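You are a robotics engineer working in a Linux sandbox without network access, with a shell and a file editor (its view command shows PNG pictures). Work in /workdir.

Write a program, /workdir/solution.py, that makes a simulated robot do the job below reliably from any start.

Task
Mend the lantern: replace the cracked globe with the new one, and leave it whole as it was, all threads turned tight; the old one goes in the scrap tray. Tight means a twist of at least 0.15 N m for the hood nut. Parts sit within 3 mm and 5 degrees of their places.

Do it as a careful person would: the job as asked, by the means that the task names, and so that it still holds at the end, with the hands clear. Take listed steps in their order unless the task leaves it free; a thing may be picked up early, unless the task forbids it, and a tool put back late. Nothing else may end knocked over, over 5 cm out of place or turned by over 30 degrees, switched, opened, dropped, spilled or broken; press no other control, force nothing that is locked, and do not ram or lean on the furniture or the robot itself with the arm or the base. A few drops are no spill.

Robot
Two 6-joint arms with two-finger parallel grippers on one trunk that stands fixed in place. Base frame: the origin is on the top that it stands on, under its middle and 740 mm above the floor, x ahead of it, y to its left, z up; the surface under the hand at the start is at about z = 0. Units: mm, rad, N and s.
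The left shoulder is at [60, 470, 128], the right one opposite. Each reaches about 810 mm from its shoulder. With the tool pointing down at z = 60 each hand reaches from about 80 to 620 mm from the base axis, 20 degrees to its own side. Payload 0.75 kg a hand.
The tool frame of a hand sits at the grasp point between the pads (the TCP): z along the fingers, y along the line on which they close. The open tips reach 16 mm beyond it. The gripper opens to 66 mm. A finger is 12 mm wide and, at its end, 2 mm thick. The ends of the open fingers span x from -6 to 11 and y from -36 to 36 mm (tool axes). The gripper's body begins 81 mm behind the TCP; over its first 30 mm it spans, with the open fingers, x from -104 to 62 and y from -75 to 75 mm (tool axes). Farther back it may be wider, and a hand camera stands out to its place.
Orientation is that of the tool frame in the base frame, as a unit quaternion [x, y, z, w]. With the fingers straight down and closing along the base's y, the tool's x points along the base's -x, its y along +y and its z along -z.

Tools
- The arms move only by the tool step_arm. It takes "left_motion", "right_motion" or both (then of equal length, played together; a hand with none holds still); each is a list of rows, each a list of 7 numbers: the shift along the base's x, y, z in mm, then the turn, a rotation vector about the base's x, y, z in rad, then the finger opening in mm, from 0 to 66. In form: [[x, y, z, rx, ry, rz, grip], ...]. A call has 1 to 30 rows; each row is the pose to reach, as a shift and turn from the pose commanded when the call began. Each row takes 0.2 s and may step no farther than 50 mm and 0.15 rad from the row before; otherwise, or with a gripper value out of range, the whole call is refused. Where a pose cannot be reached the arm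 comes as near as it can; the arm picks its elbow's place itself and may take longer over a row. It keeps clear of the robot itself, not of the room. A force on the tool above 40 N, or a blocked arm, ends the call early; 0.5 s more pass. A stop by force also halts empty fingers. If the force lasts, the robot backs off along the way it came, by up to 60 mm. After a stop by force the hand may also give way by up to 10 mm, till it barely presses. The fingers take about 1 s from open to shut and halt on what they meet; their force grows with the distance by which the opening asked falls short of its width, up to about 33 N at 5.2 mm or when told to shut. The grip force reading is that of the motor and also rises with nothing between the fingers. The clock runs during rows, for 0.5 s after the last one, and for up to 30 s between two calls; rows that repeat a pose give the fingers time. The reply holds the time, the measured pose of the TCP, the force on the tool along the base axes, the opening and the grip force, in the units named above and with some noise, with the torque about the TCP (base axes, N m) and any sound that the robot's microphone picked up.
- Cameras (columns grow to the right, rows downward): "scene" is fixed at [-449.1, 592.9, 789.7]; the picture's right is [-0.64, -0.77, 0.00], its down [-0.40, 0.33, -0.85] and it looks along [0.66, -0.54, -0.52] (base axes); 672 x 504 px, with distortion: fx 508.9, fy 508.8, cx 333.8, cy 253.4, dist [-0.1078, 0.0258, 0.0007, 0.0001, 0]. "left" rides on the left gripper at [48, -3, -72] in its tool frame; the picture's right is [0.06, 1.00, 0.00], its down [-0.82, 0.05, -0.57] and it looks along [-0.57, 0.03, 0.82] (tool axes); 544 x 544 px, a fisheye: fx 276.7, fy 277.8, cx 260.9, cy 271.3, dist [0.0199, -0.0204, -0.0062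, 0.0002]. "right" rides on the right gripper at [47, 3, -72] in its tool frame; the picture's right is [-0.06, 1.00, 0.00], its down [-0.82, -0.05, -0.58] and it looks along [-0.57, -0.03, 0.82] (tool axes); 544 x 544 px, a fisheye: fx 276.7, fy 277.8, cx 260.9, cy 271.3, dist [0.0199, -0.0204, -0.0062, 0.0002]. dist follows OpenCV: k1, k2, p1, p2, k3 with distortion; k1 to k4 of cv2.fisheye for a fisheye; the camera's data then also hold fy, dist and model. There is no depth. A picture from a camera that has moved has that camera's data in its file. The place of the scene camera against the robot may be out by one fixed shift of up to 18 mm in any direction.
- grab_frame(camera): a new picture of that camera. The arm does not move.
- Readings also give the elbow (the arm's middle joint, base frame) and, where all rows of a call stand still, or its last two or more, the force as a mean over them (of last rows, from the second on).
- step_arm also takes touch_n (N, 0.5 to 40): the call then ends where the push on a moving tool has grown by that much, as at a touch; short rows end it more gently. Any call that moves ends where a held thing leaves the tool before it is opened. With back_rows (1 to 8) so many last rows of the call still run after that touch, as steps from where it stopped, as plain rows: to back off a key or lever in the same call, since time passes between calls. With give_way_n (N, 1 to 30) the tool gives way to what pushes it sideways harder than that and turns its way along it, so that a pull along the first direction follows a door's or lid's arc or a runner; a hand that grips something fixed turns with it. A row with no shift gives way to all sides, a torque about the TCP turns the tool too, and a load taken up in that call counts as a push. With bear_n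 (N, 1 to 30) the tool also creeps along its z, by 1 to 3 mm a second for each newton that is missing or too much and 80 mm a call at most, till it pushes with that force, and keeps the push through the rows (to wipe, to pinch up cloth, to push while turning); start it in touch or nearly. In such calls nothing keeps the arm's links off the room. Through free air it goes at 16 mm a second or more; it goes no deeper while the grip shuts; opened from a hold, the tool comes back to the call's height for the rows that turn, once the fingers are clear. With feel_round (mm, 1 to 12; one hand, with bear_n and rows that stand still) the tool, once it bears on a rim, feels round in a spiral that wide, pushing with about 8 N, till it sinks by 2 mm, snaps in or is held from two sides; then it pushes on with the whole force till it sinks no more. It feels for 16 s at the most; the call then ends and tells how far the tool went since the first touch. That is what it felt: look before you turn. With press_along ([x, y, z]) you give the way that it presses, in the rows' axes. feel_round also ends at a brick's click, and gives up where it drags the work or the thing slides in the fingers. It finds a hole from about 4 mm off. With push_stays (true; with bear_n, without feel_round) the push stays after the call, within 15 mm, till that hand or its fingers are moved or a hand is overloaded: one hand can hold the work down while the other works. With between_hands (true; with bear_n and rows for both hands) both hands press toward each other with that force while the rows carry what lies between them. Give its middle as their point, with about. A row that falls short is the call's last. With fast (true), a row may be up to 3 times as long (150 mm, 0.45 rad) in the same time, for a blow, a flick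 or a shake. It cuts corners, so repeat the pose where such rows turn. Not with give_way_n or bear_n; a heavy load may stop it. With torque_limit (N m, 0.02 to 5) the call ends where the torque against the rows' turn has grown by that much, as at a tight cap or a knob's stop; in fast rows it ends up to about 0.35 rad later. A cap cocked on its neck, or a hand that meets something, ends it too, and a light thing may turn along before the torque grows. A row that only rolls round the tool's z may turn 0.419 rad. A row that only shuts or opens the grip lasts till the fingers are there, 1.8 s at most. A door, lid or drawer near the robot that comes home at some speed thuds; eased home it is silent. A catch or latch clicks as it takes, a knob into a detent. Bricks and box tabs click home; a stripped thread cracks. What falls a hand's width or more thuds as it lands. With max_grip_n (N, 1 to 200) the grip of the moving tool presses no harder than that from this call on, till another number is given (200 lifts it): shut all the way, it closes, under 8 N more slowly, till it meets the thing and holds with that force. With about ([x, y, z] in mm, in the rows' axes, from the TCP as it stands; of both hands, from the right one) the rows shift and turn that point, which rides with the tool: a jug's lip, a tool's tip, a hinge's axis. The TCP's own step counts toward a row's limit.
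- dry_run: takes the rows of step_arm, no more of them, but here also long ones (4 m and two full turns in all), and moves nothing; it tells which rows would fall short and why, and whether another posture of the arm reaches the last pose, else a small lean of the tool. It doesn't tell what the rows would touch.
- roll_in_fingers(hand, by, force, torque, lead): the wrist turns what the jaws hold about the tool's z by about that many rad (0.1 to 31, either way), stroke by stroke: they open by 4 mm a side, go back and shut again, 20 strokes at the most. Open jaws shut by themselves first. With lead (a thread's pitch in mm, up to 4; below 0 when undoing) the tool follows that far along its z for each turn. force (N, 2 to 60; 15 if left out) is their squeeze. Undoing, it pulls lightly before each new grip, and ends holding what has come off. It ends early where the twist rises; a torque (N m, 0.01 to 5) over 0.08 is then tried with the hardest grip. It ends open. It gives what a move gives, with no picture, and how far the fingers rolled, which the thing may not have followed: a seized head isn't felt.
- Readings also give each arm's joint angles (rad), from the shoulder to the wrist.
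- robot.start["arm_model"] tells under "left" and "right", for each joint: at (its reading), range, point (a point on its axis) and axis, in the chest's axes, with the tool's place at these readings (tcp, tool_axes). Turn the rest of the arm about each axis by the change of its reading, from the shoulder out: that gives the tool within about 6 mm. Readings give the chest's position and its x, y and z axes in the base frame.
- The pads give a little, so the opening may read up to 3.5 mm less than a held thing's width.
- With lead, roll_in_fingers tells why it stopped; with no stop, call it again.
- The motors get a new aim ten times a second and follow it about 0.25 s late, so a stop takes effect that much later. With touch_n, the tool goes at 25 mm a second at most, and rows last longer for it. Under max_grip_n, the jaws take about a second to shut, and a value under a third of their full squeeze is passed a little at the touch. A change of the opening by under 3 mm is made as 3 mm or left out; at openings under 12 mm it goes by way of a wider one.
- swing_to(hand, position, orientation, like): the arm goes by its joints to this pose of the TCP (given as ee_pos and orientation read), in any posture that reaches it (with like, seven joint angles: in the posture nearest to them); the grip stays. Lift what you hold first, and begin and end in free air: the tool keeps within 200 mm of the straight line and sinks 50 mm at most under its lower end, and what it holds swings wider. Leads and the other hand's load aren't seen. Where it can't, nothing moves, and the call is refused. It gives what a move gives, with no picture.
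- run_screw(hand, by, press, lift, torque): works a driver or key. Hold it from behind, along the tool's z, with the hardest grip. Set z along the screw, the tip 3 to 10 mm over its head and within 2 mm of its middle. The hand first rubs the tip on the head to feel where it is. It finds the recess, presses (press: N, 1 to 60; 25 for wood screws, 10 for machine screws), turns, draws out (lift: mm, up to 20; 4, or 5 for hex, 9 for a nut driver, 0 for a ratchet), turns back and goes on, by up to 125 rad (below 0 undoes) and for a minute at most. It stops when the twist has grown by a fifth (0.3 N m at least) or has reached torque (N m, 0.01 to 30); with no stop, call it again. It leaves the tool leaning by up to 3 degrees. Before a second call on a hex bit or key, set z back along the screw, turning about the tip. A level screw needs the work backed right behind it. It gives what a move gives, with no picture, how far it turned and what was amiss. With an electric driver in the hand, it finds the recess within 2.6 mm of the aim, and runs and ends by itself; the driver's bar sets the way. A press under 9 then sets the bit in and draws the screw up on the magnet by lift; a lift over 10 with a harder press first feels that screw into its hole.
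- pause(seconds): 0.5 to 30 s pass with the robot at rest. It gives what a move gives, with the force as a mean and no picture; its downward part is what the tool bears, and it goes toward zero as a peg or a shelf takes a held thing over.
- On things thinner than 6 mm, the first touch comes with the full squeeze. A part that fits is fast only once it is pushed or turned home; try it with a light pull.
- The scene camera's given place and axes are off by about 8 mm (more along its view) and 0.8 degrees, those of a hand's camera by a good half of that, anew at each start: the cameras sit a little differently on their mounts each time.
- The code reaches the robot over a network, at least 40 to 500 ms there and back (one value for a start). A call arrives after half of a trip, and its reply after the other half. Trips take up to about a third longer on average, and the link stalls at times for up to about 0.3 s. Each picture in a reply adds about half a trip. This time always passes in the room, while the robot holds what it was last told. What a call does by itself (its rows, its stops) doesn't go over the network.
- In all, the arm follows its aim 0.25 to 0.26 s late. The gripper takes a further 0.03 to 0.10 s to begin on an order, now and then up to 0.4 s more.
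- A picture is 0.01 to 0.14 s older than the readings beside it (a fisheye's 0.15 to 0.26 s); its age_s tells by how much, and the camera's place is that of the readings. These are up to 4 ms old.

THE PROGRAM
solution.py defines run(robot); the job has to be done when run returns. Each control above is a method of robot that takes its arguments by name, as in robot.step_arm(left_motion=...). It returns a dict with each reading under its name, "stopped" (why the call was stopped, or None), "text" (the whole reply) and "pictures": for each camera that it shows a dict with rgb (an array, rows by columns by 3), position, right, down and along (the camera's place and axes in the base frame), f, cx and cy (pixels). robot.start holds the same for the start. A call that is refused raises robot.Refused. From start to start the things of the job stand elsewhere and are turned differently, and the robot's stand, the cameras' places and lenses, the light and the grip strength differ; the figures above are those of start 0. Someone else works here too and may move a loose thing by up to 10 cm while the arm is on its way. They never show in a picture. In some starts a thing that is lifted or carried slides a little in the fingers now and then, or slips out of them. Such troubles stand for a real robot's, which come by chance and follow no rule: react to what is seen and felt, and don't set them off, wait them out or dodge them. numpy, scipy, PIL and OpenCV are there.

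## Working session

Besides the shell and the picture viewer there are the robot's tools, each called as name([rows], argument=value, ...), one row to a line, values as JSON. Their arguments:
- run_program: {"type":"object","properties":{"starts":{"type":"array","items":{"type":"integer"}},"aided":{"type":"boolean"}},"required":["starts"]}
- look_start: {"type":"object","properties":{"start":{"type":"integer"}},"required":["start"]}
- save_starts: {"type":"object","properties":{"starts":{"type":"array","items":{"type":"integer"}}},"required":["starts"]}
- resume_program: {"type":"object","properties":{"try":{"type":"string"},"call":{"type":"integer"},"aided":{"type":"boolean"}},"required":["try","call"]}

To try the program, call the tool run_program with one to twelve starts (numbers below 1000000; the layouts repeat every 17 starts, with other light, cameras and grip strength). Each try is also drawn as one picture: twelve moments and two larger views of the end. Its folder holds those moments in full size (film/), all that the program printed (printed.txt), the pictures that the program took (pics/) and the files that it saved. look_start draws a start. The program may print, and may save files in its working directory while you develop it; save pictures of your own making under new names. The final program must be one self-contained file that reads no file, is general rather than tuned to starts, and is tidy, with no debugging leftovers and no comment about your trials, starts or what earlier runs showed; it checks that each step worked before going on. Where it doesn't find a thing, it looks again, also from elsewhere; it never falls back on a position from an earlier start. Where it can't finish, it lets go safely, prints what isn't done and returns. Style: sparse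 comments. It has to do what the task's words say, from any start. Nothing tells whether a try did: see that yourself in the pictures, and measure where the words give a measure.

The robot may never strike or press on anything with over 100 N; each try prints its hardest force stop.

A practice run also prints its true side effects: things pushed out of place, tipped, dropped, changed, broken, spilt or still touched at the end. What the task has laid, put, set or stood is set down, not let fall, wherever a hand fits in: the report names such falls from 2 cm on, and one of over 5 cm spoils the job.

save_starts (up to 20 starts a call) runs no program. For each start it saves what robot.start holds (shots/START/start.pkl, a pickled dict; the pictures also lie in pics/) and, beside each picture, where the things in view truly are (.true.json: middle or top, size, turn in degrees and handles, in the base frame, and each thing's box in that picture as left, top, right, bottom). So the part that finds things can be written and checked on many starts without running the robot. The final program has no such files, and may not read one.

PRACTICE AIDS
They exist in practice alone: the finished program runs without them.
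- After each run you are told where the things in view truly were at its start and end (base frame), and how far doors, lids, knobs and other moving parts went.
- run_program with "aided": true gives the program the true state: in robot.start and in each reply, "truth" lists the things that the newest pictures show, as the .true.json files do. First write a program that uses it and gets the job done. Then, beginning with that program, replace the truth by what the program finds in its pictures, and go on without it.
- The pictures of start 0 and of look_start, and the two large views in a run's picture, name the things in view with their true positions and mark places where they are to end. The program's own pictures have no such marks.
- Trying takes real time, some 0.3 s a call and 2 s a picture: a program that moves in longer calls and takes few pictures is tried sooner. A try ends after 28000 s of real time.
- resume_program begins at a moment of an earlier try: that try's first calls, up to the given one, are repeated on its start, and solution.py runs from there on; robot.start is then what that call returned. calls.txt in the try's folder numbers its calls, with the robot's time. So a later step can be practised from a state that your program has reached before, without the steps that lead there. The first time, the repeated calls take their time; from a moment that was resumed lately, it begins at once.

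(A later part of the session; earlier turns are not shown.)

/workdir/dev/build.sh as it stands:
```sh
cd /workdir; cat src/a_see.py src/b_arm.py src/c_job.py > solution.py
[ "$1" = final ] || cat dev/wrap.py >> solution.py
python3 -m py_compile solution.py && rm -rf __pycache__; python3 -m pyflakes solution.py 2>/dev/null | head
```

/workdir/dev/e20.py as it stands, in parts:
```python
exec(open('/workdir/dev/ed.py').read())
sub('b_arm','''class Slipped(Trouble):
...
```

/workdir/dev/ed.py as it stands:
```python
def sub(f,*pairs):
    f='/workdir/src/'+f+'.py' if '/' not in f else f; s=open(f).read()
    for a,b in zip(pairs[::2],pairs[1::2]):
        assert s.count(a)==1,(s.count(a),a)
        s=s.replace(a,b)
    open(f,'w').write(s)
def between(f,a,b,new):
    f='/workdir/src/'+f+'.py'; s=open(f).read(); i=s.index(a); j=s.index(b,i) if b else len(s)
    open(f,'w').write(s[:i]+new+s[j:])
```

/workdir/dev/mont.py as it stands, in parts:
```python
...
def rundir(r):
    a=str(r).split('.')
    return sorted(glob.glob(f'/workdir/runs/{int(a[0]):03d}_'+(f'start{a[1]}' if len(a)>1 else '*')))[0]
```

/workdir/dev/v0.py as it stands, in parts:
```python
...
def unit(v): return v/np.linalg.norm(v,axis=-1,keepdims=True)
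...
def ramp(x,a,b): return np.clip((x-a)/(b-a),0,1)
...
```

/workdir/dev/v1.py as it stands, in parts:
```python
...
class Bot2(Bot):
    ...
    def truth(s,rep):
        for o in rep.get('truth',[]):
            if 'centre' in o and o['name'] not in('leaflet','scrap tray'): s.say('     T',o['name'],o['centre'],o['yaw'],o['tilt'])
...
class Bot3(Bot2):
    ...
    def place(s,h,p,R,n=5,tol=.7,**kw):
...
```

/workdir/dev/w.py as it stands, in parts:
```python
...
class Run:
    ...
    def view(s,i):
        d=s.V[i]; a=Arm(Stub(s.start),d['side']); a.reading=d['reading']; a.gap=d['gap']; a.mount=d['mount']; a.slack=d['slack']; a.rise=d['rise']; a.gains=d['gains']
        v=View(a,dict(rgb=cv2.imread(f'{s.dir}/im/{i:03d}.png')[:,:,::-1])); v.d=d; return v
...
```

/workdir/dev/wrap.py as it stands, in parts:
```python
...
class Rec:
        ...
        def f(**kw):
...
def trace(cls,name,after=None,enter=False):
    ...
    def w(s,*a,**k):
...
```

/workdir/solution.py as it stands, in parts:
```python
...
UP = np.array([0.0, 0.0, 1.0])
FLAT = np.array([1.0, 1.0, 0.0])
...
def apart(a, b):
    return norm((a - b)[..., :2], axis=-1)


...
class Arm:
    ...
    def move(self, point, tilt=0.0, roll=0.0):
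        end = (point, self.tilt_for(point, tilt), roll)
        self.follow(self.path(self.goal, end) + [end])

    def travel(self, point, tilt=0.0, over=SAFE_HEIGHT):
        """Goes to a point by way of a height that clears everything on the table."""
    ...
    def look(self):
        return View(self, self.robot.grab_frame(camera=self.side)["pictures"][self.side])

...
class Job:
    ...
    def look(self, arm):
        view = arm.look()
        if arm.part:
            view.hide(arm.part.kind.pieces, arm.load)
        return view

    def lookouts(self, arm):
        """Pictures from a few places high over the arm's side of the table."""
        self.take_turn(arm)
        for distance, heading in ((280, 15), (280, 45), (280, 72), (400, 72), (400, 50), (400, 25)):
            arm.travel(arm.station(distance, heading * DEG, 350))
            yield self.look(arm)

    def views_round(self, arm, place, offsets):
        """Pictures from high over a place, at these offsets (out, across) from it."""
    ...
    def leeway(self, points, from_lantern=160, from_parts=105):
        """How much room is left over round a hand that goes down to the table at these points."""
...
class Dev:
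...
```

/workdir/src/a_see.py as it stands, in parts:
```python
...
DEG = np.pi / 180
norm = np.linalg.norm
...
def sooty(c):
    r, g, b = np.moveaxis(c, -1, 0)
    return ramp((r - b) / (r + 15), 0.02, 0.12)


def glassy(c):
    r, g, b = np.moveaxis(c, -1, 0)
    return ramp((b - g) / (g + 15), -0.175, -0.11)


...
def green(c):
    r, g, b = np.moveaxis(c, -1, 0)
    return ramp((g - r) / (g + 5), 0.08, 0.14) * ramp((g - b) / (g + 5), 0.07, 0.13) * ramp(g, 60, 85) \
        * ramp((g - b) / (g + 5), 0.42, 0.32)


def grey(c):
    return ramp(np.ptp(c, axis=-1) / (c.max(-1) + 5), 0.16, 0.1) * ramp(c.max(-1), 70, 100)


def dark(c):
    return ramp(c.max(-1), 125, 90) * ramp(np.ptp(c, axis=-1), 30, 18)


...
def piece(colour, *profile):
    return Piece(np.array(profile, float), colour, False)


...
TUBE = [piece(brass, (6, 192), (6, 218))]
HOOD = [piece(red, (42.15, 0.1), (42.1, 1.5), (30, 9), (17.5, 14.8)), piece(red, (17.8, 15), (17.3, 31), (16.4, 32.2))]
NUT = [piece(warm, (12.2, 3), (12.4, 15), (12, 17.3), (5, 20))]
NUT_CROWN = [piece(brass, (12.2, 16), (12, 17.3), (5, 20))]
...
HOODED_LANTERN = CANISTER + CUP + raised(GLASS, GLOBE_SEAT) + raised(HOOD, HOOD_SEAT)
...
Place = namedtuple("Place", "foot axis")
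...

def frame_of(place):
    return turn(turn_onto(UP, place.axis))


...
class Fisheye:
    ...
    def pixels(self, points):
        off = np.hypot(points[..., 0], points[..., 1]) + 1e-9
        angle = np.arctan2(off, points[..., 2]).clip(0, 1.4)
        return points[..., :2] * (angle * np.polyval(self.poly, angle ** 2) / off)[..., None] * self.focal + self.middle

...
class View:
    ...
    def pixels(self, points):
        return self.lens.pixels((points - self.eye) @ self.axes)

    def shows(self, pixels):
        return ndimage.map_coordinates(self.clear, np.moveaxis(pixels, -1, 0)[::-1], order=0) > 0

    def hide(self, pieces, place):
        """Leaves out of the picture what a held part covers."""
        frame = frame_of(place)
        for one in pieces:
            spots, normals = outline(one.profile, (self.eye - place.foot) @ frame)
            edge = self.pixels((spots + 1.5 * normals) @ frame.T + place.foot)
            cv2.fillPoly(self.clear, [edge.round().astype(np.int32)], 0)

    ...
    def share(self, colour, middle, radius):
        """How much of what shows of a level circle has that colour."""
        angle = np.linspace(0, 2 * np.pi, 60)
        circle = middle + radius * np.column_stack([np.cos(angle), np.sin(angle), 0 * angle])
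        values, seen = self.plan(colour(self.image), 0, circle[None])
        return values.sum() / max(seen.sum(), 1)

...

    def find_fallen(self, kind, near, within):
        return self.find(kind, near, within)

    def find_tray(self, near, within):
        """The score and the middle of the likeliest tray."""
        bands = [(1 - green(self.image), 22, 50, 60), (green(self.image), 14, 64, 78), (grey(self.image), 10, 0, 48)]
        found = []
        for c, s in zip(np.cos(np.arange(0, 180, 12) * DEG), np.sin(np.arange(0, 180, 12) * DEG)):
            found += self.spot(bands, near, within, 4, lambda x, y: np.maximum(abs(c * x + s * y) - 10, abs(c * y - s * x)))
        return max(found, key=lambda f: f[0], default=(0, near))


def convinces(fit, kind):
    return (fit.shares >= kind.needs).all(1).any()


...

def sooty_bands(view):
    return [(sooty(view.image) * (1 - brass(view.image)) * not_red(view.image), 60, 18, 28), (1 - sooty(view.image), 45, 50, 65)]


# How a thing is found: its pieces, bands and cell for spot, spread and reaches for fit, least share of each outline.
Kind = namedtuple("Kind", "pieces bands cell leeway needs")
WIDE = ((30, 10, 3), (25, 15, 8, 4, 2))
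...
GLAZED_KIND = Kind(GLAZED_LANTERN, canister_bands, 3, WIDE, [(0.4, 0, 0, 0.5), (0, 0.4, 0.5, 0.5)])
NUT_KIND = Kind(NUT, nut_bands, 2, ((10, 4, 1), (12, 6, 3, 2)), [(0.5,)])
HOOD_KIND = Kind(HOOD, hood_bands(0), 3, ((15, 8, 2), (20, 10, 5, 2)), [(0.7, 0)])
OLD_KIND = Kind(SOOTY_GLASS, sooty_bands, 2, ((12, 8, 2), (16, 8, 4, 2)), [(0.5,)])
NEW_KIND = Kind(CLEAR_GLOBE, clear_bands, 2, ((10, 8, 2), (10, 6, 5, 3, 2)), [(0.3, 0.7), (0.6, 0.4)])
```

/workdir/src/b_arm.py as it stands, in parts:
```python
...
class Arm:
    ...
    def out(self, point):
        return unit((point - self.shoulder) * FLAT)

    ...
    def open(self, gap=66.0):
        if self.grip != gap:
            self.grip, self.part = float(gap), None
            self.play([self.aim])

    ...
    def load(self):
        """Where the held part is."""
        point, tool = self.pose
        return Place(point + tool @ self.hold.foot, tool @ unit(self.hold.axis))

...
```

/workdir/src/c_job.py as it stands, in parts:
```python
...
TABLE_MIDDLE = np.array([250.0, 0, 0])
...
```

```bash
cd /workdir && cat > dev/p32.py <<'E'
def _r(self,part):
    self.robot.pause(seconds=3)
    for a in self.arms:
        for v in islice(self.lookouts(a),3): pass
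    t=Dev.truth[{'nut':'hood nut','hood':'lantern hood'}.get(part.name,part.name)]; p=np.array(t['centre'],float)*FLAT; print(t['name'],t['centre'],t['tilt'],t['yaw'])
    a=min(self.arms,key=lambda a:apart(a.shoulder,p))
    for v in self.views_round(a,p,((-20,0),(-90,110))): pass
    if self.leeway(p[None])[0]>-25:
        a.travel(p+150*UP); a.look(); a.move(p+110*UP,0,1.5); a.look()
    raise KeyError('end')
Job.retrieve=_r
_run=run
def run(robot):
    rng=np.random.default_rng(int(abs(robot.start['right_ee_pos'][1]*1000+robot.start['left_ee_pos'][0]*10)))
    k=rng.integers(5); Dev.drops=[[['hood','hood','cracked globe','new globe','new globe'][k],rng.uniform(0.08,0.5) if k<3 else rng.uniform(.2,.9),0]]; print(Dev.drops); _run(robot)
E
bash dev/build.sh; cat dev/p32.py >> solution.py
```

```text
(no output)
```

run_program(starts=[68,69,70,71,73,74,75,76,78,79,81,83], aided=true)

```text
start 68: the program ran to its end; ended at 288 s after 157 calls; force stops 0; side effects: none; picture: runs/031_start68/film.png
truly, at the start (base frame, mm): canister lantern middle [178.0, -130.0, 118.0], turned -40.0 degrees; new globe middle [166.0, -319.0, 35.0], turned 104.0 degrees; lantern hood middle [169.0, -141.0, 206.0], turned -40.0 degrees; hood nut middle [169.0, -141.0, 232.0], turned -40.0 degrees; cracked globe middle [169.0, -141.0, 159.0], turned -40.0 degrees; scrap tray top [235.0, 155.0, 4.0], turned -110.0 degrees; leaflet middle [445.0, -377.0, 133.0], turned -79.0 degrees
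truly, at the end (base frame, mm): canister lantern middle [176.0, -113.0, 118.0], turned -22.0 degrees; new globe middle [166.0, -319.0, 35.0], turned 104.0 degrees; lantern hood middle [170.0, -126.0, 206.0], turned -22.0 degrees; hood nut middle [-149.0, -403.0, 10.0], turned -23.0 degrees; cracked globe middle [170.0, -126.0, 159.0], turned -22.0 degrees; scrap tray top [235.0, 155.0, 4.0], turned -110.0 degrees
[['new globe', 0.3278691841686376, 0]]
Setback: the nut slipped out of the right hand.
hood nut [-149.0, -403.0, 10.0] 0 -23.0
FAILED KeyError('end')
sim 288 real 423 calls 157 views 27

start 69: the program ran to its end; ended at 416 s after 232 calls; force stops 0; side effects: globe cracked was dropped, not set down; picture: runs/031_start69/film.png
truly, at the start (base frame, mm): canister lantern middle [266.0, -38.0, 118.0], turned -66.0 degrees; new globe middle [60.0, -262.0, 35.0], turned -72.0 degrees; lantern hood middle [253.0, -44.0, 206.0], turned -66.0 degrees; hood nut middle [253.0, -44.0, 232.0], turned -66.0 degrees; cracked globe middle [253.0, -44.0, 159.0], turned -66.0 degrees; scrap tray top [206.0, 161.0, 4.0], turned -93.0 degrees; leaflet middle [419.0, -385.0, 133.0], turned -82.0 degrees
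truly, at the end (base frame, mm): canister lantern middle [266.0, -40.0, 118.0], turned -64.0 degrees; new globe middle [60.0, -262.0, 35.0], turned -72.0 degrees; lantern hood middle [6.0, -160.0, 16.0], turned -31.0 degrees; hood nut middle [170.0, -194.0, 10.0], turned -6.0 degrees; cracked globe middle [201.0, 28.0, 29.0], turned -76.0 degrees; scrap tray top [206.0, 162.0, 4.0], turned -92.0 degrees; scrap tray middle [206.0, 162.0, 14.0], turned -92.0 degrees; leaflet middle [419.0, -385.0, 133.0], turned -82.0 degrees
[['cracked globe', 0.2631016545782631, 0]]
Setback: the cracked globe slipped out of the right hand.
cracked globe [201.0, 28.0, 29.0] 90 -76.0
FAILED KeyError('end')
sim 415 real 570 calls 232 views 39

start 70: the program ran to its end; ended at 300 s after 174 calls; force stops 0; side effects: none; picture: runs/031_start70/film.png
truly, at the start (base frame, mm): canister lantern middle [280.0, -172.0, 118.0], turned -122.0 degrees; new globe middle [351.0, -337.0, 35.0], turned -78.0 degrees; lantern hood middle [268.0, -164.0, 206.0], turned -122.0 degrees; hood nut middle [268.0, -164.0, 232.0], turned -122.0 degrees; cracked globe middle [268.0, -164.0, 159.0], turned -122.0 degrees; scrap tray top [279.0, 31.0, 4.0], turned -112.0 degrees; leaflet middle [539.0, -449.0, 133.0], turned -83.0 degrees
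truly, at the end (base frame, mm): canister lantern middle [281.0, -170.0, 118.0], turned -118.0 degrees; new globe middle [351.0, -337.0, 35.0], turned -78.0 degrees; lantern hood middle [269.0, -165.0, 206.0], turned -118.0 degrees; hood nut middle [112.0, -217.0, 10.0], turned -18.0 degrees; cracked globe middle [268.0, -165.0, 159.0], turned -118.0 degrees; scrap tray top [279.0, 31.0, 4.0], turned -112.0 degrees; scrap tray middle [279.0, 31.0, 14.0], turned -112.0 degrees
[['new globe', 0.7361525987804867, 0]]
Setback: the nut slipped out of the right hand.
hood nut [112.0, -217.0, 10.0] 0 -18.0
FAILED KeyError('end')
sim 300 real 415 calls 174 views 31

start 71: the program ran to its end; ended at 479 s after 285 calls; force stops 0; side effects: none; picture: runs/031_start71/film.png
truly, at the start (base frame, mm): canister lantern middle [298.0, -46.0, 118.0], turned -130.0 degrees; new globe middle [354.0, -288.0, 35.0], turned -108.0 degrees; lantern hood middle [288.0, -37.0, 206.0], turned -130.0 degrees; hood nut middle [288.0, -37.0, 232.0], turned -130.0 degrees; cracked globe middle [288.0, -37.0, 159.0], turned -130.0 degrees; scrap tray top [229.0, 198.0, 4.0], turned -95.0 degrees
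truly, at the end (base frame, mm): canister lantern middle [288.0, -77.0, 118.0], turned -126.0 degrees; new globe middle [380.0, -377.0, 29.0], turned -165.0 degrees; lantern hood middle [237.0, -272.0, 16.0], turned -154.0 degrees; hood nut middle [155.0, -186.0, 10.0], turned -70.0 degrees; cracked globe middle [219.0, 196.0, 39.0], turned -114.0 degrees; scrap tray top [229.0, 198.0, 4.0], turned -95.0 degrees; leaflet middle [579.0, -417.0, 133.0], turned -74.0 degrees; scrap tray middle [229.0, 198.0, 14.0], turned -95.0 degrees
[['new globe', 0.26598589745751666, 0]]
Setback: the new globe slipped out of the right hand.
new globe [380.0, -377.0, 29.0] 90 -165.0
FAILED KeyError('end')
sim 479 real 629 calls 285 views 48

start 73: the program ran to its end; ended at 404 s after 199 calls; force stops 0; side effects: none; picture: runs/031_start73/film.png
truly, at the start (base frame, mm): canister lantern middle [256.0, -134.0, 118.0], turned -68.0 degrees; new globe middle [82.0, -221.0, 35.0], turned -15.0 degrees; lantern hood middle [243.0, -139.0, 206.0], turned -68.0 degrees; hood nut middle [243.0, -139.0, 232.0], turned -68.0 degrees; cracked globe middle [243.0, -139.0, 159.0], turned -68.0 degrees; scrap tray top [287.0, 79.0, 4.0], turned -122.0 degrees; leaflet middle [463.0, -509.0, 133.0], turned -93.0 degrees
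truly, at the end (base frame, mm): canister lantern middle [254.0, -138.0, 118.0], turned -67.0 degrees; new globe middle [82.0, -221.0, 35.0], turned -15.0 degrees; lantern hood middle [438.0, -155.0, 16.0], turned -85.0 degrees; hood nut middle [236.0, -309.0, 10.0], turned -28.0 degrees; cracked globe middle [241.0, -144.0, 159.0], turned -67.0 degrees; scrap tray top [287.0, 79.0, 4.0], turned -122.0 degrees; scrap tray middle [287.0, 79.0, 14.0], turned -122.0 degrees; leaflet middle [463.0, -509.0, 133.0], turned -93.0 degrees
[['hood', 0.45960447217304057, 0]]
Setback: the hood slipped out of the right hand.
lantern hood [438.0, -155.0, 16.0] 0 -85.0
FAILED KeyError('end')
sim 403 real 523 calls 199 views 33

start 74: the program ran to its end; ended at 431 s after 246 calls; force stops 0; side effects: none; picture: runs/031_start74/film.png
truly, at the start (base frame, mm): canister lantern middle [252.0, -222.0, 118.0], turned -108.0 degrees; new globe middle [469.0, -336.0, 35.0], turned 136.0 degrees; lantern hood middle [238.0, -218.0, 206.0], turned -108.0 degrees; hood nut middle [238.0, -218.0, 232.0], turned -108.0 degrees; cracked globe middle [238.0, -218.0, 159.0], turned -108.0 degrees; scrap tray top [216.0, 54.0, 4.0], turned -13.0 degrees
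truly, at the end (base frame, mm): canister lantern middle [254.0, -221.0, 118.0], turned -103.0 degrees; new globe middle [469.0, -336.0, 35.0], turned 136.0 degrees; lantern hood middle [406.0, -173.0, 16.0], turned -120.0 degrees; hood nut middle [78.0, -166.0, 10.0], turned -24.0 degrees; cracked globe middle [213.0, 49.0, 39.0], turned -84.0 degrees; scrap tray top [216.0, 54.0, 4.0], turned -13.0 degrees; scrap tray middle [216.0, 54.0, 14.0], turned -13.0 degrees
[['new globe', 0.7112746746830496, 0]]
Setback: the cracked globe is not seen in the tray.
cracked globe [213.0, 49.0, 39.0] 0 -84.0
FAILED KeyError('end')
sim 431 real 581 calls 246 views 38

start 75: the program ran to its end; ended at 414 s after 195 calls; force stops 0; side effects: none; picture: runs/031_start75/film.png
truly, at the start (base frame, mm): canister lantern middle [163.0, -158.0, 118.0], turned -119.0 degrees; new globe middle [203.0, -362.0, 35.0], turned 167.0 degrees; lantern hood middle [151.0, -151.0, 206.0], turned -119.0 degrees; hood nut middle [151.0, -151.0, 232.0], turned -119.0 degrees; cracked globe middle [151.0, -151.0, 159.0], turned -119.0 degrees; scrap tray top [167.0, 92.0, 4.0], turned -56.0 degrees; leaflet middle [419.0, -326.0, 133.0], turned -81.0 degrees
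truly, at the end (base frame, mm): canister lantern middle [165.0, -156.0, 118.0], turned -118.0 degrees; new globe middle [203.0, -362.0, 35.0], turned 167.0 degrees; lantern hood middle [240.0, -62.0, 16.0], turned -142.0 degrees; hood nut middle [10.0, -246.0, 10.0], turned -43.0 degrees; cracked globe middle [152.0, -151.0, 159.0], turned -118.0 degrees; scrap tray top [167.0, 92.0, 4.0], turned -56.0 degrees; leaflet middle [419.0, -326.0, 133.0], turned -81.0 degrees; scrap tray middle [167.0, 92.0, 14.0], turned -56.0 degrees
[['hood', 0.39776179773003595, 0]]
Setback: the hood slipped out of the right hand.
lantern hood [240.0, -62.0, 16.0] 0 -142.0
FAILED KeyError('end')
sim 413 real 538 calls 195 views 32

start 76: the program ran to its end; ended at 324 s after 183 calls; force stops 0; side effects: none; picture: runs/031_start76/film.png
truly, at the start (base frame, mm): canister lantern middle [183.0, -183.0, 118.0], turned -142.0 degrees; new globe middle [154.0, -340.0, 35.0], turned -6.0 degrees; lantern hood middle [174.0, -172.0, 206.0], turned -142.0 degrees; hood nut middle [174.0, -172.0, 232.0], turned -142.0 degrees; cracked globe middle [174.0, -172.0, 159.0], turned -142.0 degrees; scrap tray top [188.0, 28.0, 4.0], turned -85.0 degrees; leaflet middle [523.0, -407.0, 133.0], turned -96.0 degrees
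truly, at the end (base frame, mm): canister lantern middle [186.0, -180.0, 118.0], turned -139.0 degrees; new globe middle [154.0, -340.0, 35.0], turned -6.0 degrees; lantern hood middle [247.0, -250.0, 19.0], turned -162.0 degrees; hood nut middle [344.0, -128.0, 10.0], turned -93.0 degrees; cracked globe middle [176.0, -170.0, 159.0], turned -139.0 degrees; scrap tray top [188.0, 28.0, 4.0], turned -85.0 degrees; leaflet middle [523.0, -407.0, 133.0], turned -96.0 degrees
[['hood', 0.3394017379108916, 0]]
Setback: the hood slipped out of the right hand.
lantern hood [247.0, -250.0, 19.0] 5 -162.0
FAILED KeyError('end')
sim 324 real 458 calls 183 views 30

start 78: the program ran to its end; ended at 521 s after 264 calls; force stops 0; side effects: none; picture: runs/031_start78/film.png
truly, at the start (base frame, mm): canister lantern middle [225.0, -18.0, 118.0], turned -40.0 degrees; new globe middle [101.0, -208.0, 35.0], turned 32.0 degrees; lantern hood middle [216.0, -29.0, 206.0], turned -40.0 degrees; hood nut middle [216.0, -29.0, 232.0], turned -40.0 degrees; cracked globe middle [216.0, -29.0, 159.0], turned -40.0 degrees; scrap tray top [296.0, 207.0, 4.0], turned -70.0 degrees; leaflet middle [449.0, -378.0, 133.0], turned -89.0 degrees; scrap tray middle [296.0, 207.0, 14.0], turned -70.0 degrees
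truly, at the end (base frame, mm): canister lantern middle [226.0, -18.0, 118.0], turned -36.0 degrees; new globe middle [-23.0, -255.0, 29.0], turned 109.0 degrees; lantern hood middle [232.0, -315.0, 16.0], turned -65.0 degrees; hood nut middle [221.0, -199.0, 10.0], turned -13.0 degrees; cracked globe middle [296.0, 203.0, 39.0], turned -14.0 degrees; leaflet middle [449.0, -378.0, 133.0], turned -89.0 degrees; scrap tray middle [296.0, 207.0, 14.0], turned -70.0 degrees
[['new globe', 0.23019615862066167, 0]]
Setback: the new globe slipped out of the right hand.
new globe [-23.0, -255.0, 29.0] 90 109.0
FAILED KeyError('end')
sim 520 real 662 calls 264 views 44

start 79: the program ran to its end; ended at 461 s after 248 calls; force stops 0; side effects: none; picture: runs/031_start79/film.png
truly, at the start (base frame, mm): canister lantern middle [227.0, -193.0, 118.0], turned -13.0 degrees; new globe middle [393.0, -391.0, 35.0], turned 31.0 degrees; lantern hood middle [224.0, -206.0, 206.0], turned -13.0 degrees; hood nut middle [224.0, -206.0, 232.0], turned -13.0 degrees; cracked globe middle [224.0, -206.0, 159.0], turned -13.0 degrees; scrap tray top [158.0, 69.0, 4.0], turned -14.0 degrees
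truly, at the end (base frame, mm): canister lantern middle [230.0, -190.0, 118.0], turned -11.0 degrees; new globe middle [393.0, -391.0, 35.0], turned 31.0 degrees; lantern hood middle [281.0, -365.0, 16.0], turned -45.0 degrees; hood nut middle [62.0, -176.0, 10.0], turned 59.0 degrees; cracked globe middle [159.0, 58.0, 39.0], turned 7.0 degrees; scrap tray top [158.0, 69.0, 4.0], turned -14.0 degrees; scrap tray middle [158.0, 69.0, 14.0], turned -14.0 degrees
[['new globe', 0.43546920620578483, 0]]
Setback: the cracked globe is not seen in the tray.
cracked globe [159.0, 58.0, 39.0] 0 7.0
FAILED KeyError('end')
sim 460 real 593 calls 248 views 40

start 81: the program ran to its end; ended at 330 s after 195 calls; force stops 0; side effects: none; picture: runs/031_start81/film.png
truly, at the start (base frame, mm): canister lantern middle [185.0, -61.0, 118.0], turned -134.0 degrees; new globe middle [146.0, -309.0, 35.0], turned -135.0 degrees; lantern hood middle [174.0, -51.0, 206.0], turned -134.0 degrees; hood nut middle [174.0, -51.0, 232.0], turned -134.0 degrees; cracked globe middle [174.0, -51.0, 159.0], turned -134.0 degrees; scrap tray top [184.0, 169.0, 4.0], turned -124.0 degrees; leaflet middle [431.0, -435.0, 133.0], turned -101.0 degrees
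truly, at the end (base frame, mm): canister lantern middle [186.0, -62.0, 118.0], turned -130.0 degrees; new globe middle [146.0, -309.0, 35.0], turned -135.0 degrees; lantern hood middle [24.0, -72.0, 23.0], turned 166.0 degrees; hood nut middle [237.0, -210.0, 10.0], turned -98.0 degrees; cracked globe middle [175.0, -54.0, 159.0], turned -130.0 degrees; scrap tray top [184.0, 169.0, 4.0], turned -124.0 degrees
[['hood', 0.4820306762621286, 0]]
Setback: the hood slipped out of the right hand.
lantern hood [24.0, -72.0, 23.0] 132 166.0
FAILED KeyError('end')
sim 330 real 450 calls 195 views 32

start 83: the program ran to its end; ended at 372 s after 183 calls; force stops 0; side effects: none; picture: runs/031_start83/film.png
truly, at the start (base frame, mm): canister lantern middle [281.0, -140.0, 118.0], turned -87.0 degrees; new globe middle [203.0, -285.0, 35.0], turned -75.0 degrees; lantern hood middle [267.0, -140.0, 206.0], turned -87.0 degrees; hood nut middle [267.0, -140.0, 232.0], turned -87.0 degrees; cracked globe middle [267.0, -140.0, 159.0], turned -87.0 degrees; scrap tray top [277.0, 100.0, 4.0], turned -69.0 degrees; leaflet middle [451.0, -486.0, 133.0], turned -85.0 degrees
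truly, at the end (base frame, mm): 
[['hood', 0.4744320785611043, 0]]
Setback: the hood slipped out of the right hand.
lantern hood [269.0, -141.0, 271.0] 1 -85.0
FAILED KeyError('end')
sim 371 real 502 calls 183 views 32
```

```bash
cd /workdir; grep -h "!!" runs/031_start{68,70,83,81}/trace.txt | cut -c1-130; python3 dev/w.py 4,400 31.83:24,25,26 31.81:30,31 31.76:28 31.71:46,47 31.78:42 31.69:37,38 31.68:25
```

```text
 239.9    !! step_arm stopped in row 6 (right hand): the held thing left the tool; the commanded pose is now the measured one None
 239.9    !! text heard: thud, thud
 239.9    !! TROUBLE the nut slipped out of the right hand
 247.6   !! step_arm stopped in row 3 (right hand): the held thing left the tool; the commanded pose is now the measured one None
 247.6   !! TROUBLE the nut slipped out of the right hand
 323.1    !! dropped at [161.5, -20.5, 169.2]
 323.1    !! TROUBLE the hood slipped out of the right hand
 290.5    !! dropped at [51.1, -168.5, 163.9]
 290.5    !! TROUBLE the hood slipped out of the right hand
```

View /workdir/view/a.png

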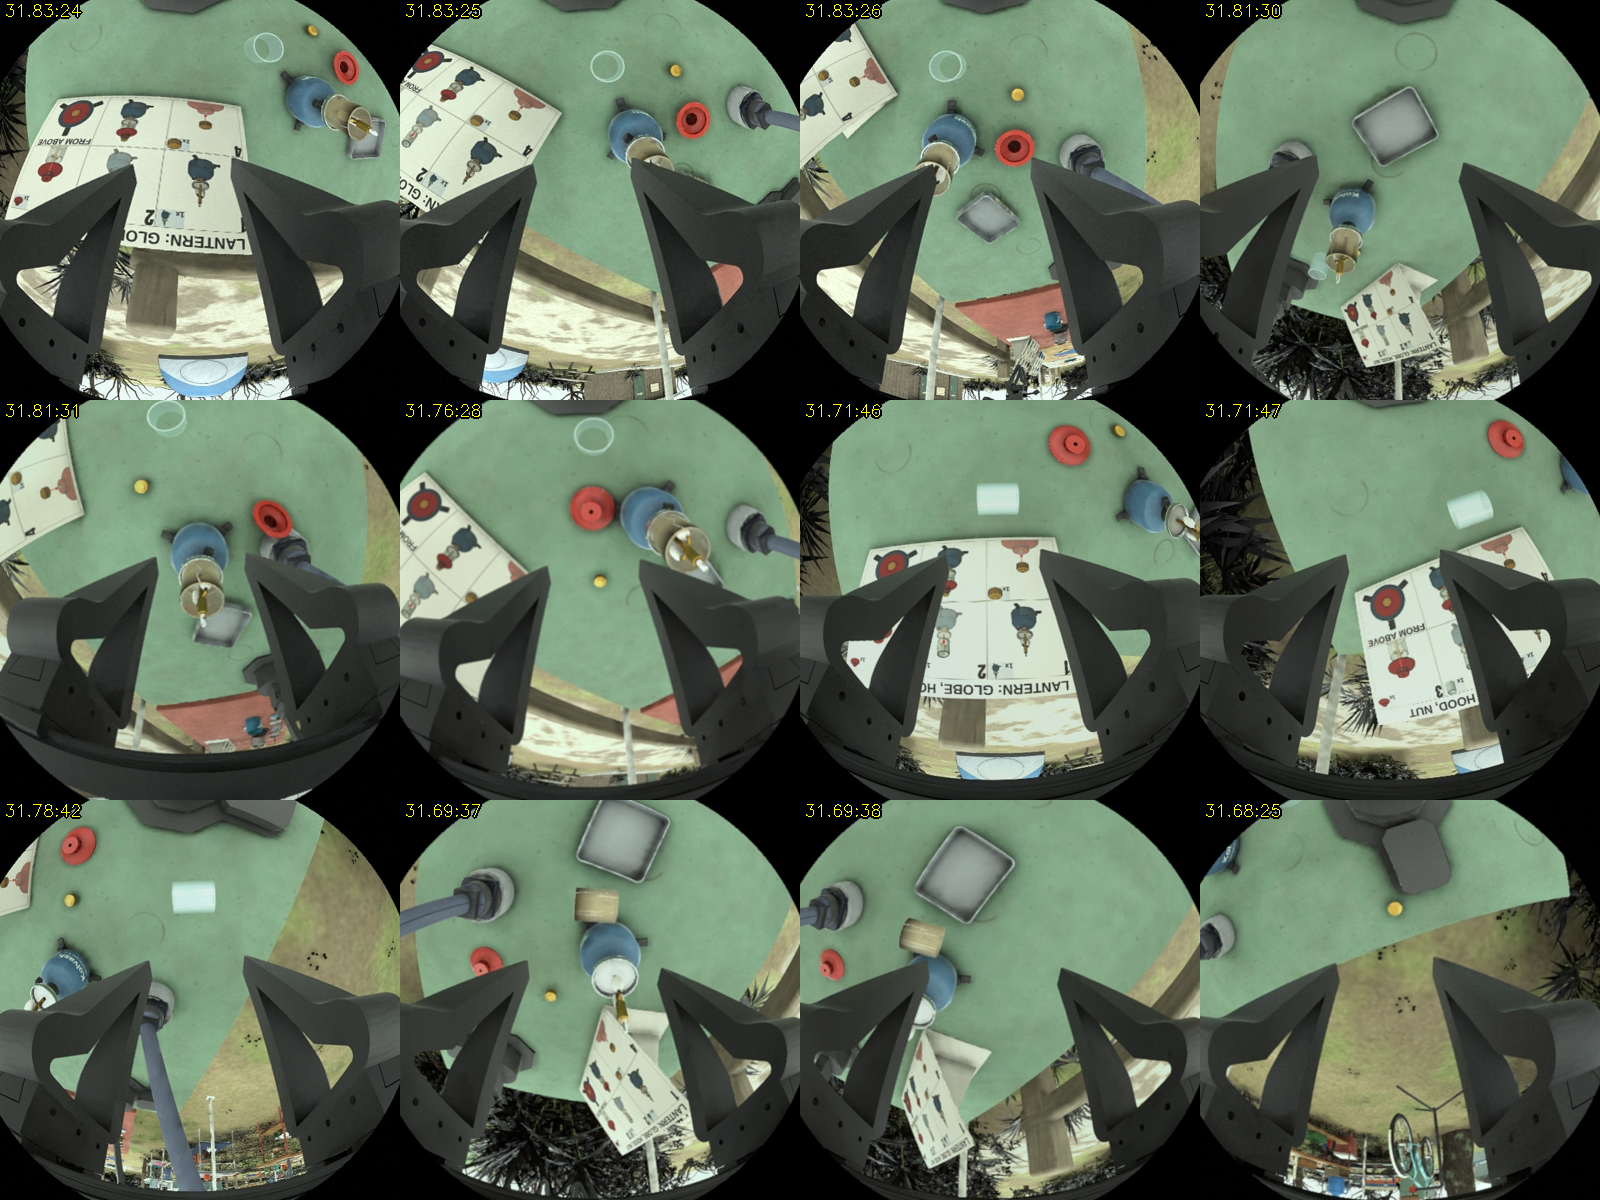

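```bash
cd /workdir && python3 - <<'E'
exec(open('dev/ed.py').read())
sub('a_see','NUT = [piece(warm, (12.2, 3), (12.4, 15), (12, 17.3), (5, 20))]','NUT = [piece(warm, (7.3, 0), (7.3, 3)), piece(warm, (12.2, 3.6), (12.4, 15), (12, 17.3), (5, 20))]',
'''def dark(c):''','''def bare(c):
    return np.maximum(green(c), grey(c) * not_sooty(c))


def shaded(c):
    return ramp(c.max(-1), 150, 110)


def dark(c):''',
'''def glassy(c):''','''def not_sooty(c):
    return 1 - sooty(c)


def glassy(c):''',
'''def frame_of(place):''','''def extent(pieces):
    """A part's radius and height."""
    return np.vstack([one.profile for one in pieces]).max(0)


def middle_of(pieces, place):
    return place.foot + place.axis * extent(pieces)[1] / 2


def rest_height(pieces, axis):
    """How high the foot lies when a part rests on the table with its axis so."""
    radius, height = np.vstack([one.profile for one in pieces]).T
    return (radius * norm(axis[:2]) - height * axis[2]).max()


def frame_of(place):''')
between('a_see','    def find_fallen(','    def find_tray(','''    def grounded(self, kind, fit, axis):
        """The fit with that axis, moved along the line of sight until the part rests on the table."""
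        to_middle, ray = axis * extent(kind.pieces)[1] / 2, middle_of(kind.pieces, fit) - self.eye
        ray *= (rest_height(kind.pieces, axis) + to_middle[2] - self.eye[2]) / ray[2]
        return fit._replace(foot=self.eye + ray - to_middle, axis=axis)

    def find_fallen(self, kind, near, within):
        """The best fit of a part that stands, lies or is upside down on bare table, or None."""
        radius, height = extent(kind.pieces)
        spots = [spot for bands in (kind.bands, *kind.lying) for _, spot in self.spot(bands(self), near, within, kind.cell)]
        fits = []
        for spot in spots:
            if self.share(bare, spot + UP * height / 2, 1.3 * radius + 12) < 0.35:
                continue
            for axis in [UP, -UP] + HEADINGS * bool(kind.lying):
                foot = spot - axis * FLAT * height / 2 + UP * rest_height(kind.pieces, axis)
                fit = self.fit(kind.pieces, Place(foot, axis), (radius / 2, radius / 2, 2 if axis[2] else 10), kind.leeway[1])
                fit = self.fit(kind.pieces, self.grounded(kind, fit, unit(fit.axis * FLAT) if not axis[2] else axis),
                               (3, 3, 1 if axis[2] else 6), (6, 4, 2))
                fits.append(fit)
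        fits = [fit for fit in fits if convinces(fit, kind) and abs(fit.foot[2] - rest_height(kind.pieces, fit.axis)) < 15]
        if not fits:
            return None
        best = max(fits, key=lambda fit: fit.count * fit.shares.max())
        if abs(best.axis[2]) < 0.7:
            return self.grounded(kind, best, unit(best.axis * FLAT))
        best = self.grounded(kind, best, UP)
        if kind.hollow and self.share(shaded, best.foot + UP * height, kind.hollow) > 0.35:
            return best._replace(foot=best.foot + UP * height, axis=-UP)
        return best

''')
sub('a_see','''def sooty_bands(view):''','''def lying_bands(colour):
    return lambda view: [(colour(view.image), 29, 0, 26), (1 - colour(view.image), 29, 56, 66)]


def sooty_bands(view):''','(1 - sooty(view.image), 45','(not_sooty(view.image), 45',
'Kind = namedtuple("Kind", "pieces bands cell leeway needs")','''Kind = namedtuple("Kind", "pieces bands cell leeway needs lying hollow", defaults=((), 0))
HEADINGS = [np.array([np.cos(angle), np.sin(angle), 0]) for angle in np.arange(0, 360, 30) * DEG]''',
'(12, 6, 3, 2)), [(0.5,)])','(12, 6, 3, 2)), [(0, 0.5)], [nut_bands], 1.5)',
'[(0.7, 0)])','[(0.7, 0)], (), 10)','[(0.5,)])','[(0.5,)], [lying_bands(sooty)])','(0.6, 0.4)])','(0.6, 0.4), (0.7, 0)], [lying_bands(glassy)])')
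E
cat > dev/e5.py <<'E'
import sys; A=sys.argv[1:]; sys.argv=['x']
exec(open('/workdir/dev/w.py').read())
C={'29.52':(NUT_KIND,208,-138,'D'),'29.53':(NUT_KIND,135,-183,'U'),'29.57':(NUT_KIND,125,-375,'D'),'29.58':(NUT_KIND,-36,-314,'L'),'30.58':(NUT_KIND,-36,-314,'L'),'29.60':(NUT_KIND,176,-448,'L'),'29.62':(NUT_KIND,-96,-116,'L'),'29.65':(NUT_KIND,0,-3000,'-'),
'31.68':(NUT_KIND,-149,-403,'U'),'31.69':(OLD_KIND,201,28,'L'),'31.71':(NEW_KIND,380,-377,'L'),'31.78':(NEW_KIND,-23,-255,'L'),'31.73':(HOOD_KIND,438,-155,'U'),'31.76':(HOOD_KIND,247,-250,'U'),'31.81':(HOOD_KIND,24,-72,'S'),'31.83':(HOOD_KIND,150,-60,'D'),'31.74':(OLD_KIND,213,49,'U')}
for r,(K,x,y,st) in C.items():
    if A and r not in A: continue
    R=Run(r); out=[]; t0=time.time(); n=0
    T=[float(l.split()[0]) for l in open(R.dir+'/trace.txt') if '> retrieve' in l] or [0]
    ck=pickle.load(open(max(glob.glob(rundir('29.58' if r=='30.58' else r)+'/ck_*'),key=lambda f:int(f.split('_')[-1][:-4])),'rb'))
    for i in range(R.n):
        if R.V[i]['time']<=T[0]: continue
        v=R.view(i); v.hide(HOODED_LANTERN+TUBE,Place(ck['A'][v.arm.side=='left']['lantern'],UP)); f=v.find_fallen(K,TABLE_MIDDLE*.6,560); n+=1
        vis=v.shows(v.pixels(np.array([[x,y,12.]])))[0]; d=norm(v.eye-[x,y,12])
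        if f:
            e=middle_of(K.pieces,f)[:2]-[x,y]; s='U' if f.axis[2]>.5 else 'D' if f.axis[2]<-.5 else f'L{np.arctan2(f.axis[1],f.axis[0])/DEG:.0f}'
            out.append(f"{i}/{d:.0f}:{s}"+(f'({norm(e):.0f})' if norm(e)<40 else f' FALSE{(e+[x,y]).round()}')+f'{f.shares.max():.1f}')
        elif vis and d<560: out.append(f'{i}/{d:.0f}:miss')
    print(r,st,f'{(time.time()-t0)/n:.1f}s',*out,flush=True)
E
python3 dev/e5.py
```

```text
29.52 D 2.5s 20/508:L38(7)1.0 21/458:L4 FALSE[ 362. -256.]1.0 22/446:L12(5)1.0 23/424:L21 FALSE[ 370. -281.]1.0 24/428:L64(2)1.0 25/482:L42(7)0.8 28/579:L-7(24)0.9 29/504:L36 FALSE[ 478. -439.]1.0 30/538:miss 32/386:L17 FALSE[ 373. -273.]1.0 33/410:L-176 FALSE[ 362. -257.]1.0
29.53 U 2.1s 21/501:L8 FALSE[ 495. -316.]1.0 22/448:L-162(6)1.0 23/427:L108(6)1.0 24/424:L-67(4)1.0 25/439:L20 FALSE[ 492. -342.]1.0 26/497:L14 FALSE[ 535. -391.]0.9 29/601:L-144(36)1.0 30/530:L-137 FALSE[ 547. -409.]0.9 33/383:L11(6)1.0 34/405:L38(6)1.0
29.57 D 1.8s 21/443:L-125(21)1.0 22/429:L-150(20)1.0 23/429:L-172(21)1.0 24/474:L-97 FALSE[596. -53.]1.0 26/485:L-82 FALSE[665. -10.]0.9 29/758:L25(9)1.0 30/670:L-179(3)0.9 33/389:L-119(22)1.0 34/383:L169(20)1.0
29.58 L 2.2s 20/534:L-14 FALSE[ 402. -205.]1.0 21/495:L173 FALSE[ 357. -190.]1.0 22/458:L6 FALSE[ 371. -197.]1.0 23/494:L-164 FALSE[ 363. -212.]1.0 24/536:L-164 FALSE[ 398. -266.]1.0 25/582:L10 FALSE[ 369. -227.]0.7 28/722:L-142 FALSE[ 445. -425.]1.0 29/652:L-152 FALSE[ 434. -383.]0.9 30/734:L154(20)0.8 32/376:L-158(7)0.9 33/400:L-163(3)1.0
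30.58 L 3.5s 0/168:L-122(9)0.9 1/161:L50(10)0.8 2/120:L-121(10)1.0 3/160:L-117(9)0.8 4/121:L-119(9)0.7 5/162:L-123(9)1.0 6/122:L-126(8)0.8 7/159:L58(8)1.0 8/123:L59(8)1.0 9/158:L-124(9)1.0 10/122:L-121(8)0.8 11/156:L-120(10)0.9 12/120:L61(9)0.7
29.60 L 2.3s 20/425:L163(3)0.9 21/438:L106(2)1.0 22/459:L155 FALSE[ 595. -340.]0.8 23/512:D FALSE[172. 564.]0.6 24/488:L11 FALSE[ 545. -353.]0.8 25/469:L-3 FALSE[ 515. -313.]0.9 27/862:L35 FALSE[ 467. -361.]0.9 28/812:L45 FALSE[ 484. -359.]1.0 29/719:L42 FALSE[ 486. -339.]1.0 30/776:L36 FALSE[ 465. -342.]0.8 32/365:L86(4)1.0 33/399:L170(9)1.0
29.62 L 1.6s 20/553:D FALSE[409. -39.]1.0 21/487:L-102(3)1.0 22/488:L-54(2)1.0 23/564:L36 FALSE[400. -56.]1.0 24/656:L-76 FALSE[459. -32.]0.9 27/602:L-31 FALSE[ 536. -237.]0.5 28/557:L146(11)1.0 31/374:L-61(5)0.8 32/397:L-56(4)1.0
29.65 - 1.4s 24/2638:L157 FALSE[ 409. -277.]1.0 25/2729:L-14 FALSE[ 369. -246.]1.0 26/2778:L-3 FALSE[ 378. -256.]1.0 27/2885:L17 FALSE[ 371. -271.]1.0 28/2837:L3 FALSE[ 401. -335.]1.0 29/2735:L-177 FALSE[ 382. -301.]0.6 32/3266:L25 FALSE[ 467. -492.]1.0 33/3159:L23 FALSE[ 451. -453.]1.0
31.68 U 2.3s 19/600:L-174 FALSE[ 375. -234.]0.9 20/568:L9 FALSE[ 381. -249.]1.0 21/527:L40 FALSE[ 393. -258.]1.0 24/830:L-139 FALSE[ 392. -345.]0.8 25/382:L-127(6)1.0 26/399:L132(7)1.0
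31.69 L 2.2s 32/558:L93(17)0.7 33/530:L14(5)1.0 34/571:L15(23)1.0 35/501:L16(15)1.0 36/480:L16(16)1.0 37/380:L16(7)1.0 38/404:L-163(8)1.0
31.71 L 4.1s 40/443:L-74(10)1.0 41/465:L-78(13)1.0 42/516:L106(14)1.0 43/892:L173 FALSE[222. 245.]0.9 45/791:L20(34)0.9 46/395:L-75(9)1.0 47/415:L102(7)1.0
31.78 L 3.9s 37/506:L18(8)1.0 38/463:L-160(12)1.0 39/841:L-162 FALSE[259. 245.]0.9 42/392:L20(18)0.9 43/413:L-160(12)1.0
31.73 U 0.5s 23/522:U(4)1.0 24/503:U(6)1.0 25/534:U(9)1.0 27/661:U FALSE[ 491. -149.]1.0 28/662:U FALSE[ 482. -139.]1.0 29/388:U(7)1.0 30/414:U(6)1.0 31/237:U(6)1.0 32/193:U(6)1.0
31.76 U 0.5s 22/455:U(5)1.0 23/428:U(3)1.0 24/439:U(4)1.0 27/664:U(24)1.0 28/386:U(2)1.0 29/408:U(5)1.0
31.81 S 0.4s 26/532:miss 27/479:miss 31/423:miss
31.83 D 0.6s 24/561:D(13)1.0 25/493:D(13)1.0 26/464:D(15)1.0 29/521:D(25)1.0 30/409:D(14)1.0 31/462:D(12)1.0
31.74 U 2.2s 30/625:U(10)1.0 31/548:L-2(34)0.5 32/521:U(9)0.9 33/553:U(16)0.8 34/488:L-100(20)1.0 35/472:U(13)0.7 36/379:miss 37/400:U(8)0.7
```

```bash
cd /workdir && ls && wc -l src/*.py && cat dev/build.sh && ls dev runs | head -150
```

```text
dev
pics
runs
shots
solution.py
src
start0
view
  564 src/a_see.py
  314 src/b_arm.py
  639 src/c_job.py
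 1517 total
cd /workdir; cat src/a_see.py src/b_arm.py src/c_job.py > solution.py
[ "$1" = final ] || cat dev/wrap.py >> solution.py
python3 -m py_compile solution.py && rm -rf __pycache__; python3 -m pyflakes solution.py 2>/dev/null | head
dev:
build.sh
c1.py
c10.py
c2.py
c3.py
c4.py
c5.py
c6.py
c7.py
c8.py
c9.py
cam0.py
chk1.py
chk2.py
crop.py
e1.py
e10.py
e2.py
e20.py
e21.py
e22.py
e3.py
e4.py
e5.py
e6.py
e7.py
e8.py
e9.py
ed.py
fingfit.py
fit1.pkl
hold.py
lib0.py
m.py
mk.sh
modelfit.py
mont.py
mv.py
mv2.py
off.py
p1.py
p20.py
p21.py
p30.py
p31.py
p32.py
p33.py
probe.sh
q.py
rep.py
resume.sh
rp.py
sag.pkl
sag.py
src_019
src_022
src_023
src_026
t.sh
t1.py
t2.py
t3.py
t4.py
t5.py
t6.py
tr.sh
u.py
v0.py
v1.py
w.py
wrap.py
yaw.py

runs:
002_start6
003_start15
003_start5
004_start15
004_start5
005_start5
006_start5
007_start5
008_start5
009_start5
010_start5
011_start5
012_start5
013_start5
013_start6
013_start8
014_start11
014_start5
015_start1
015_start5
015_start6
016_start7
016_start8
017_start7
017_start8
018_start1
018_start5
018_start6
019_start1
019_start4
019_start5
019_start6
020_start0
020_start1
020_start4
020_start5
021_start0
022_start0
023_start17
023_start18
023_start19
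023_start20
023_start21
023_start22
023_start24
023_start26
023_start27
023_start29
023_start31
023_start33
024_start21
025_start21
026_start34
026_start37
026_start38
026_start40
026_start41
026_start42
026_start43
026_start45
026_start46
026_start47
026_start49
026_start50
027_start37
028_start37
029_start51
029_start52
029_start53
029_start54
029_start56
029_start57
029_start58
029_start60
029_start61
```

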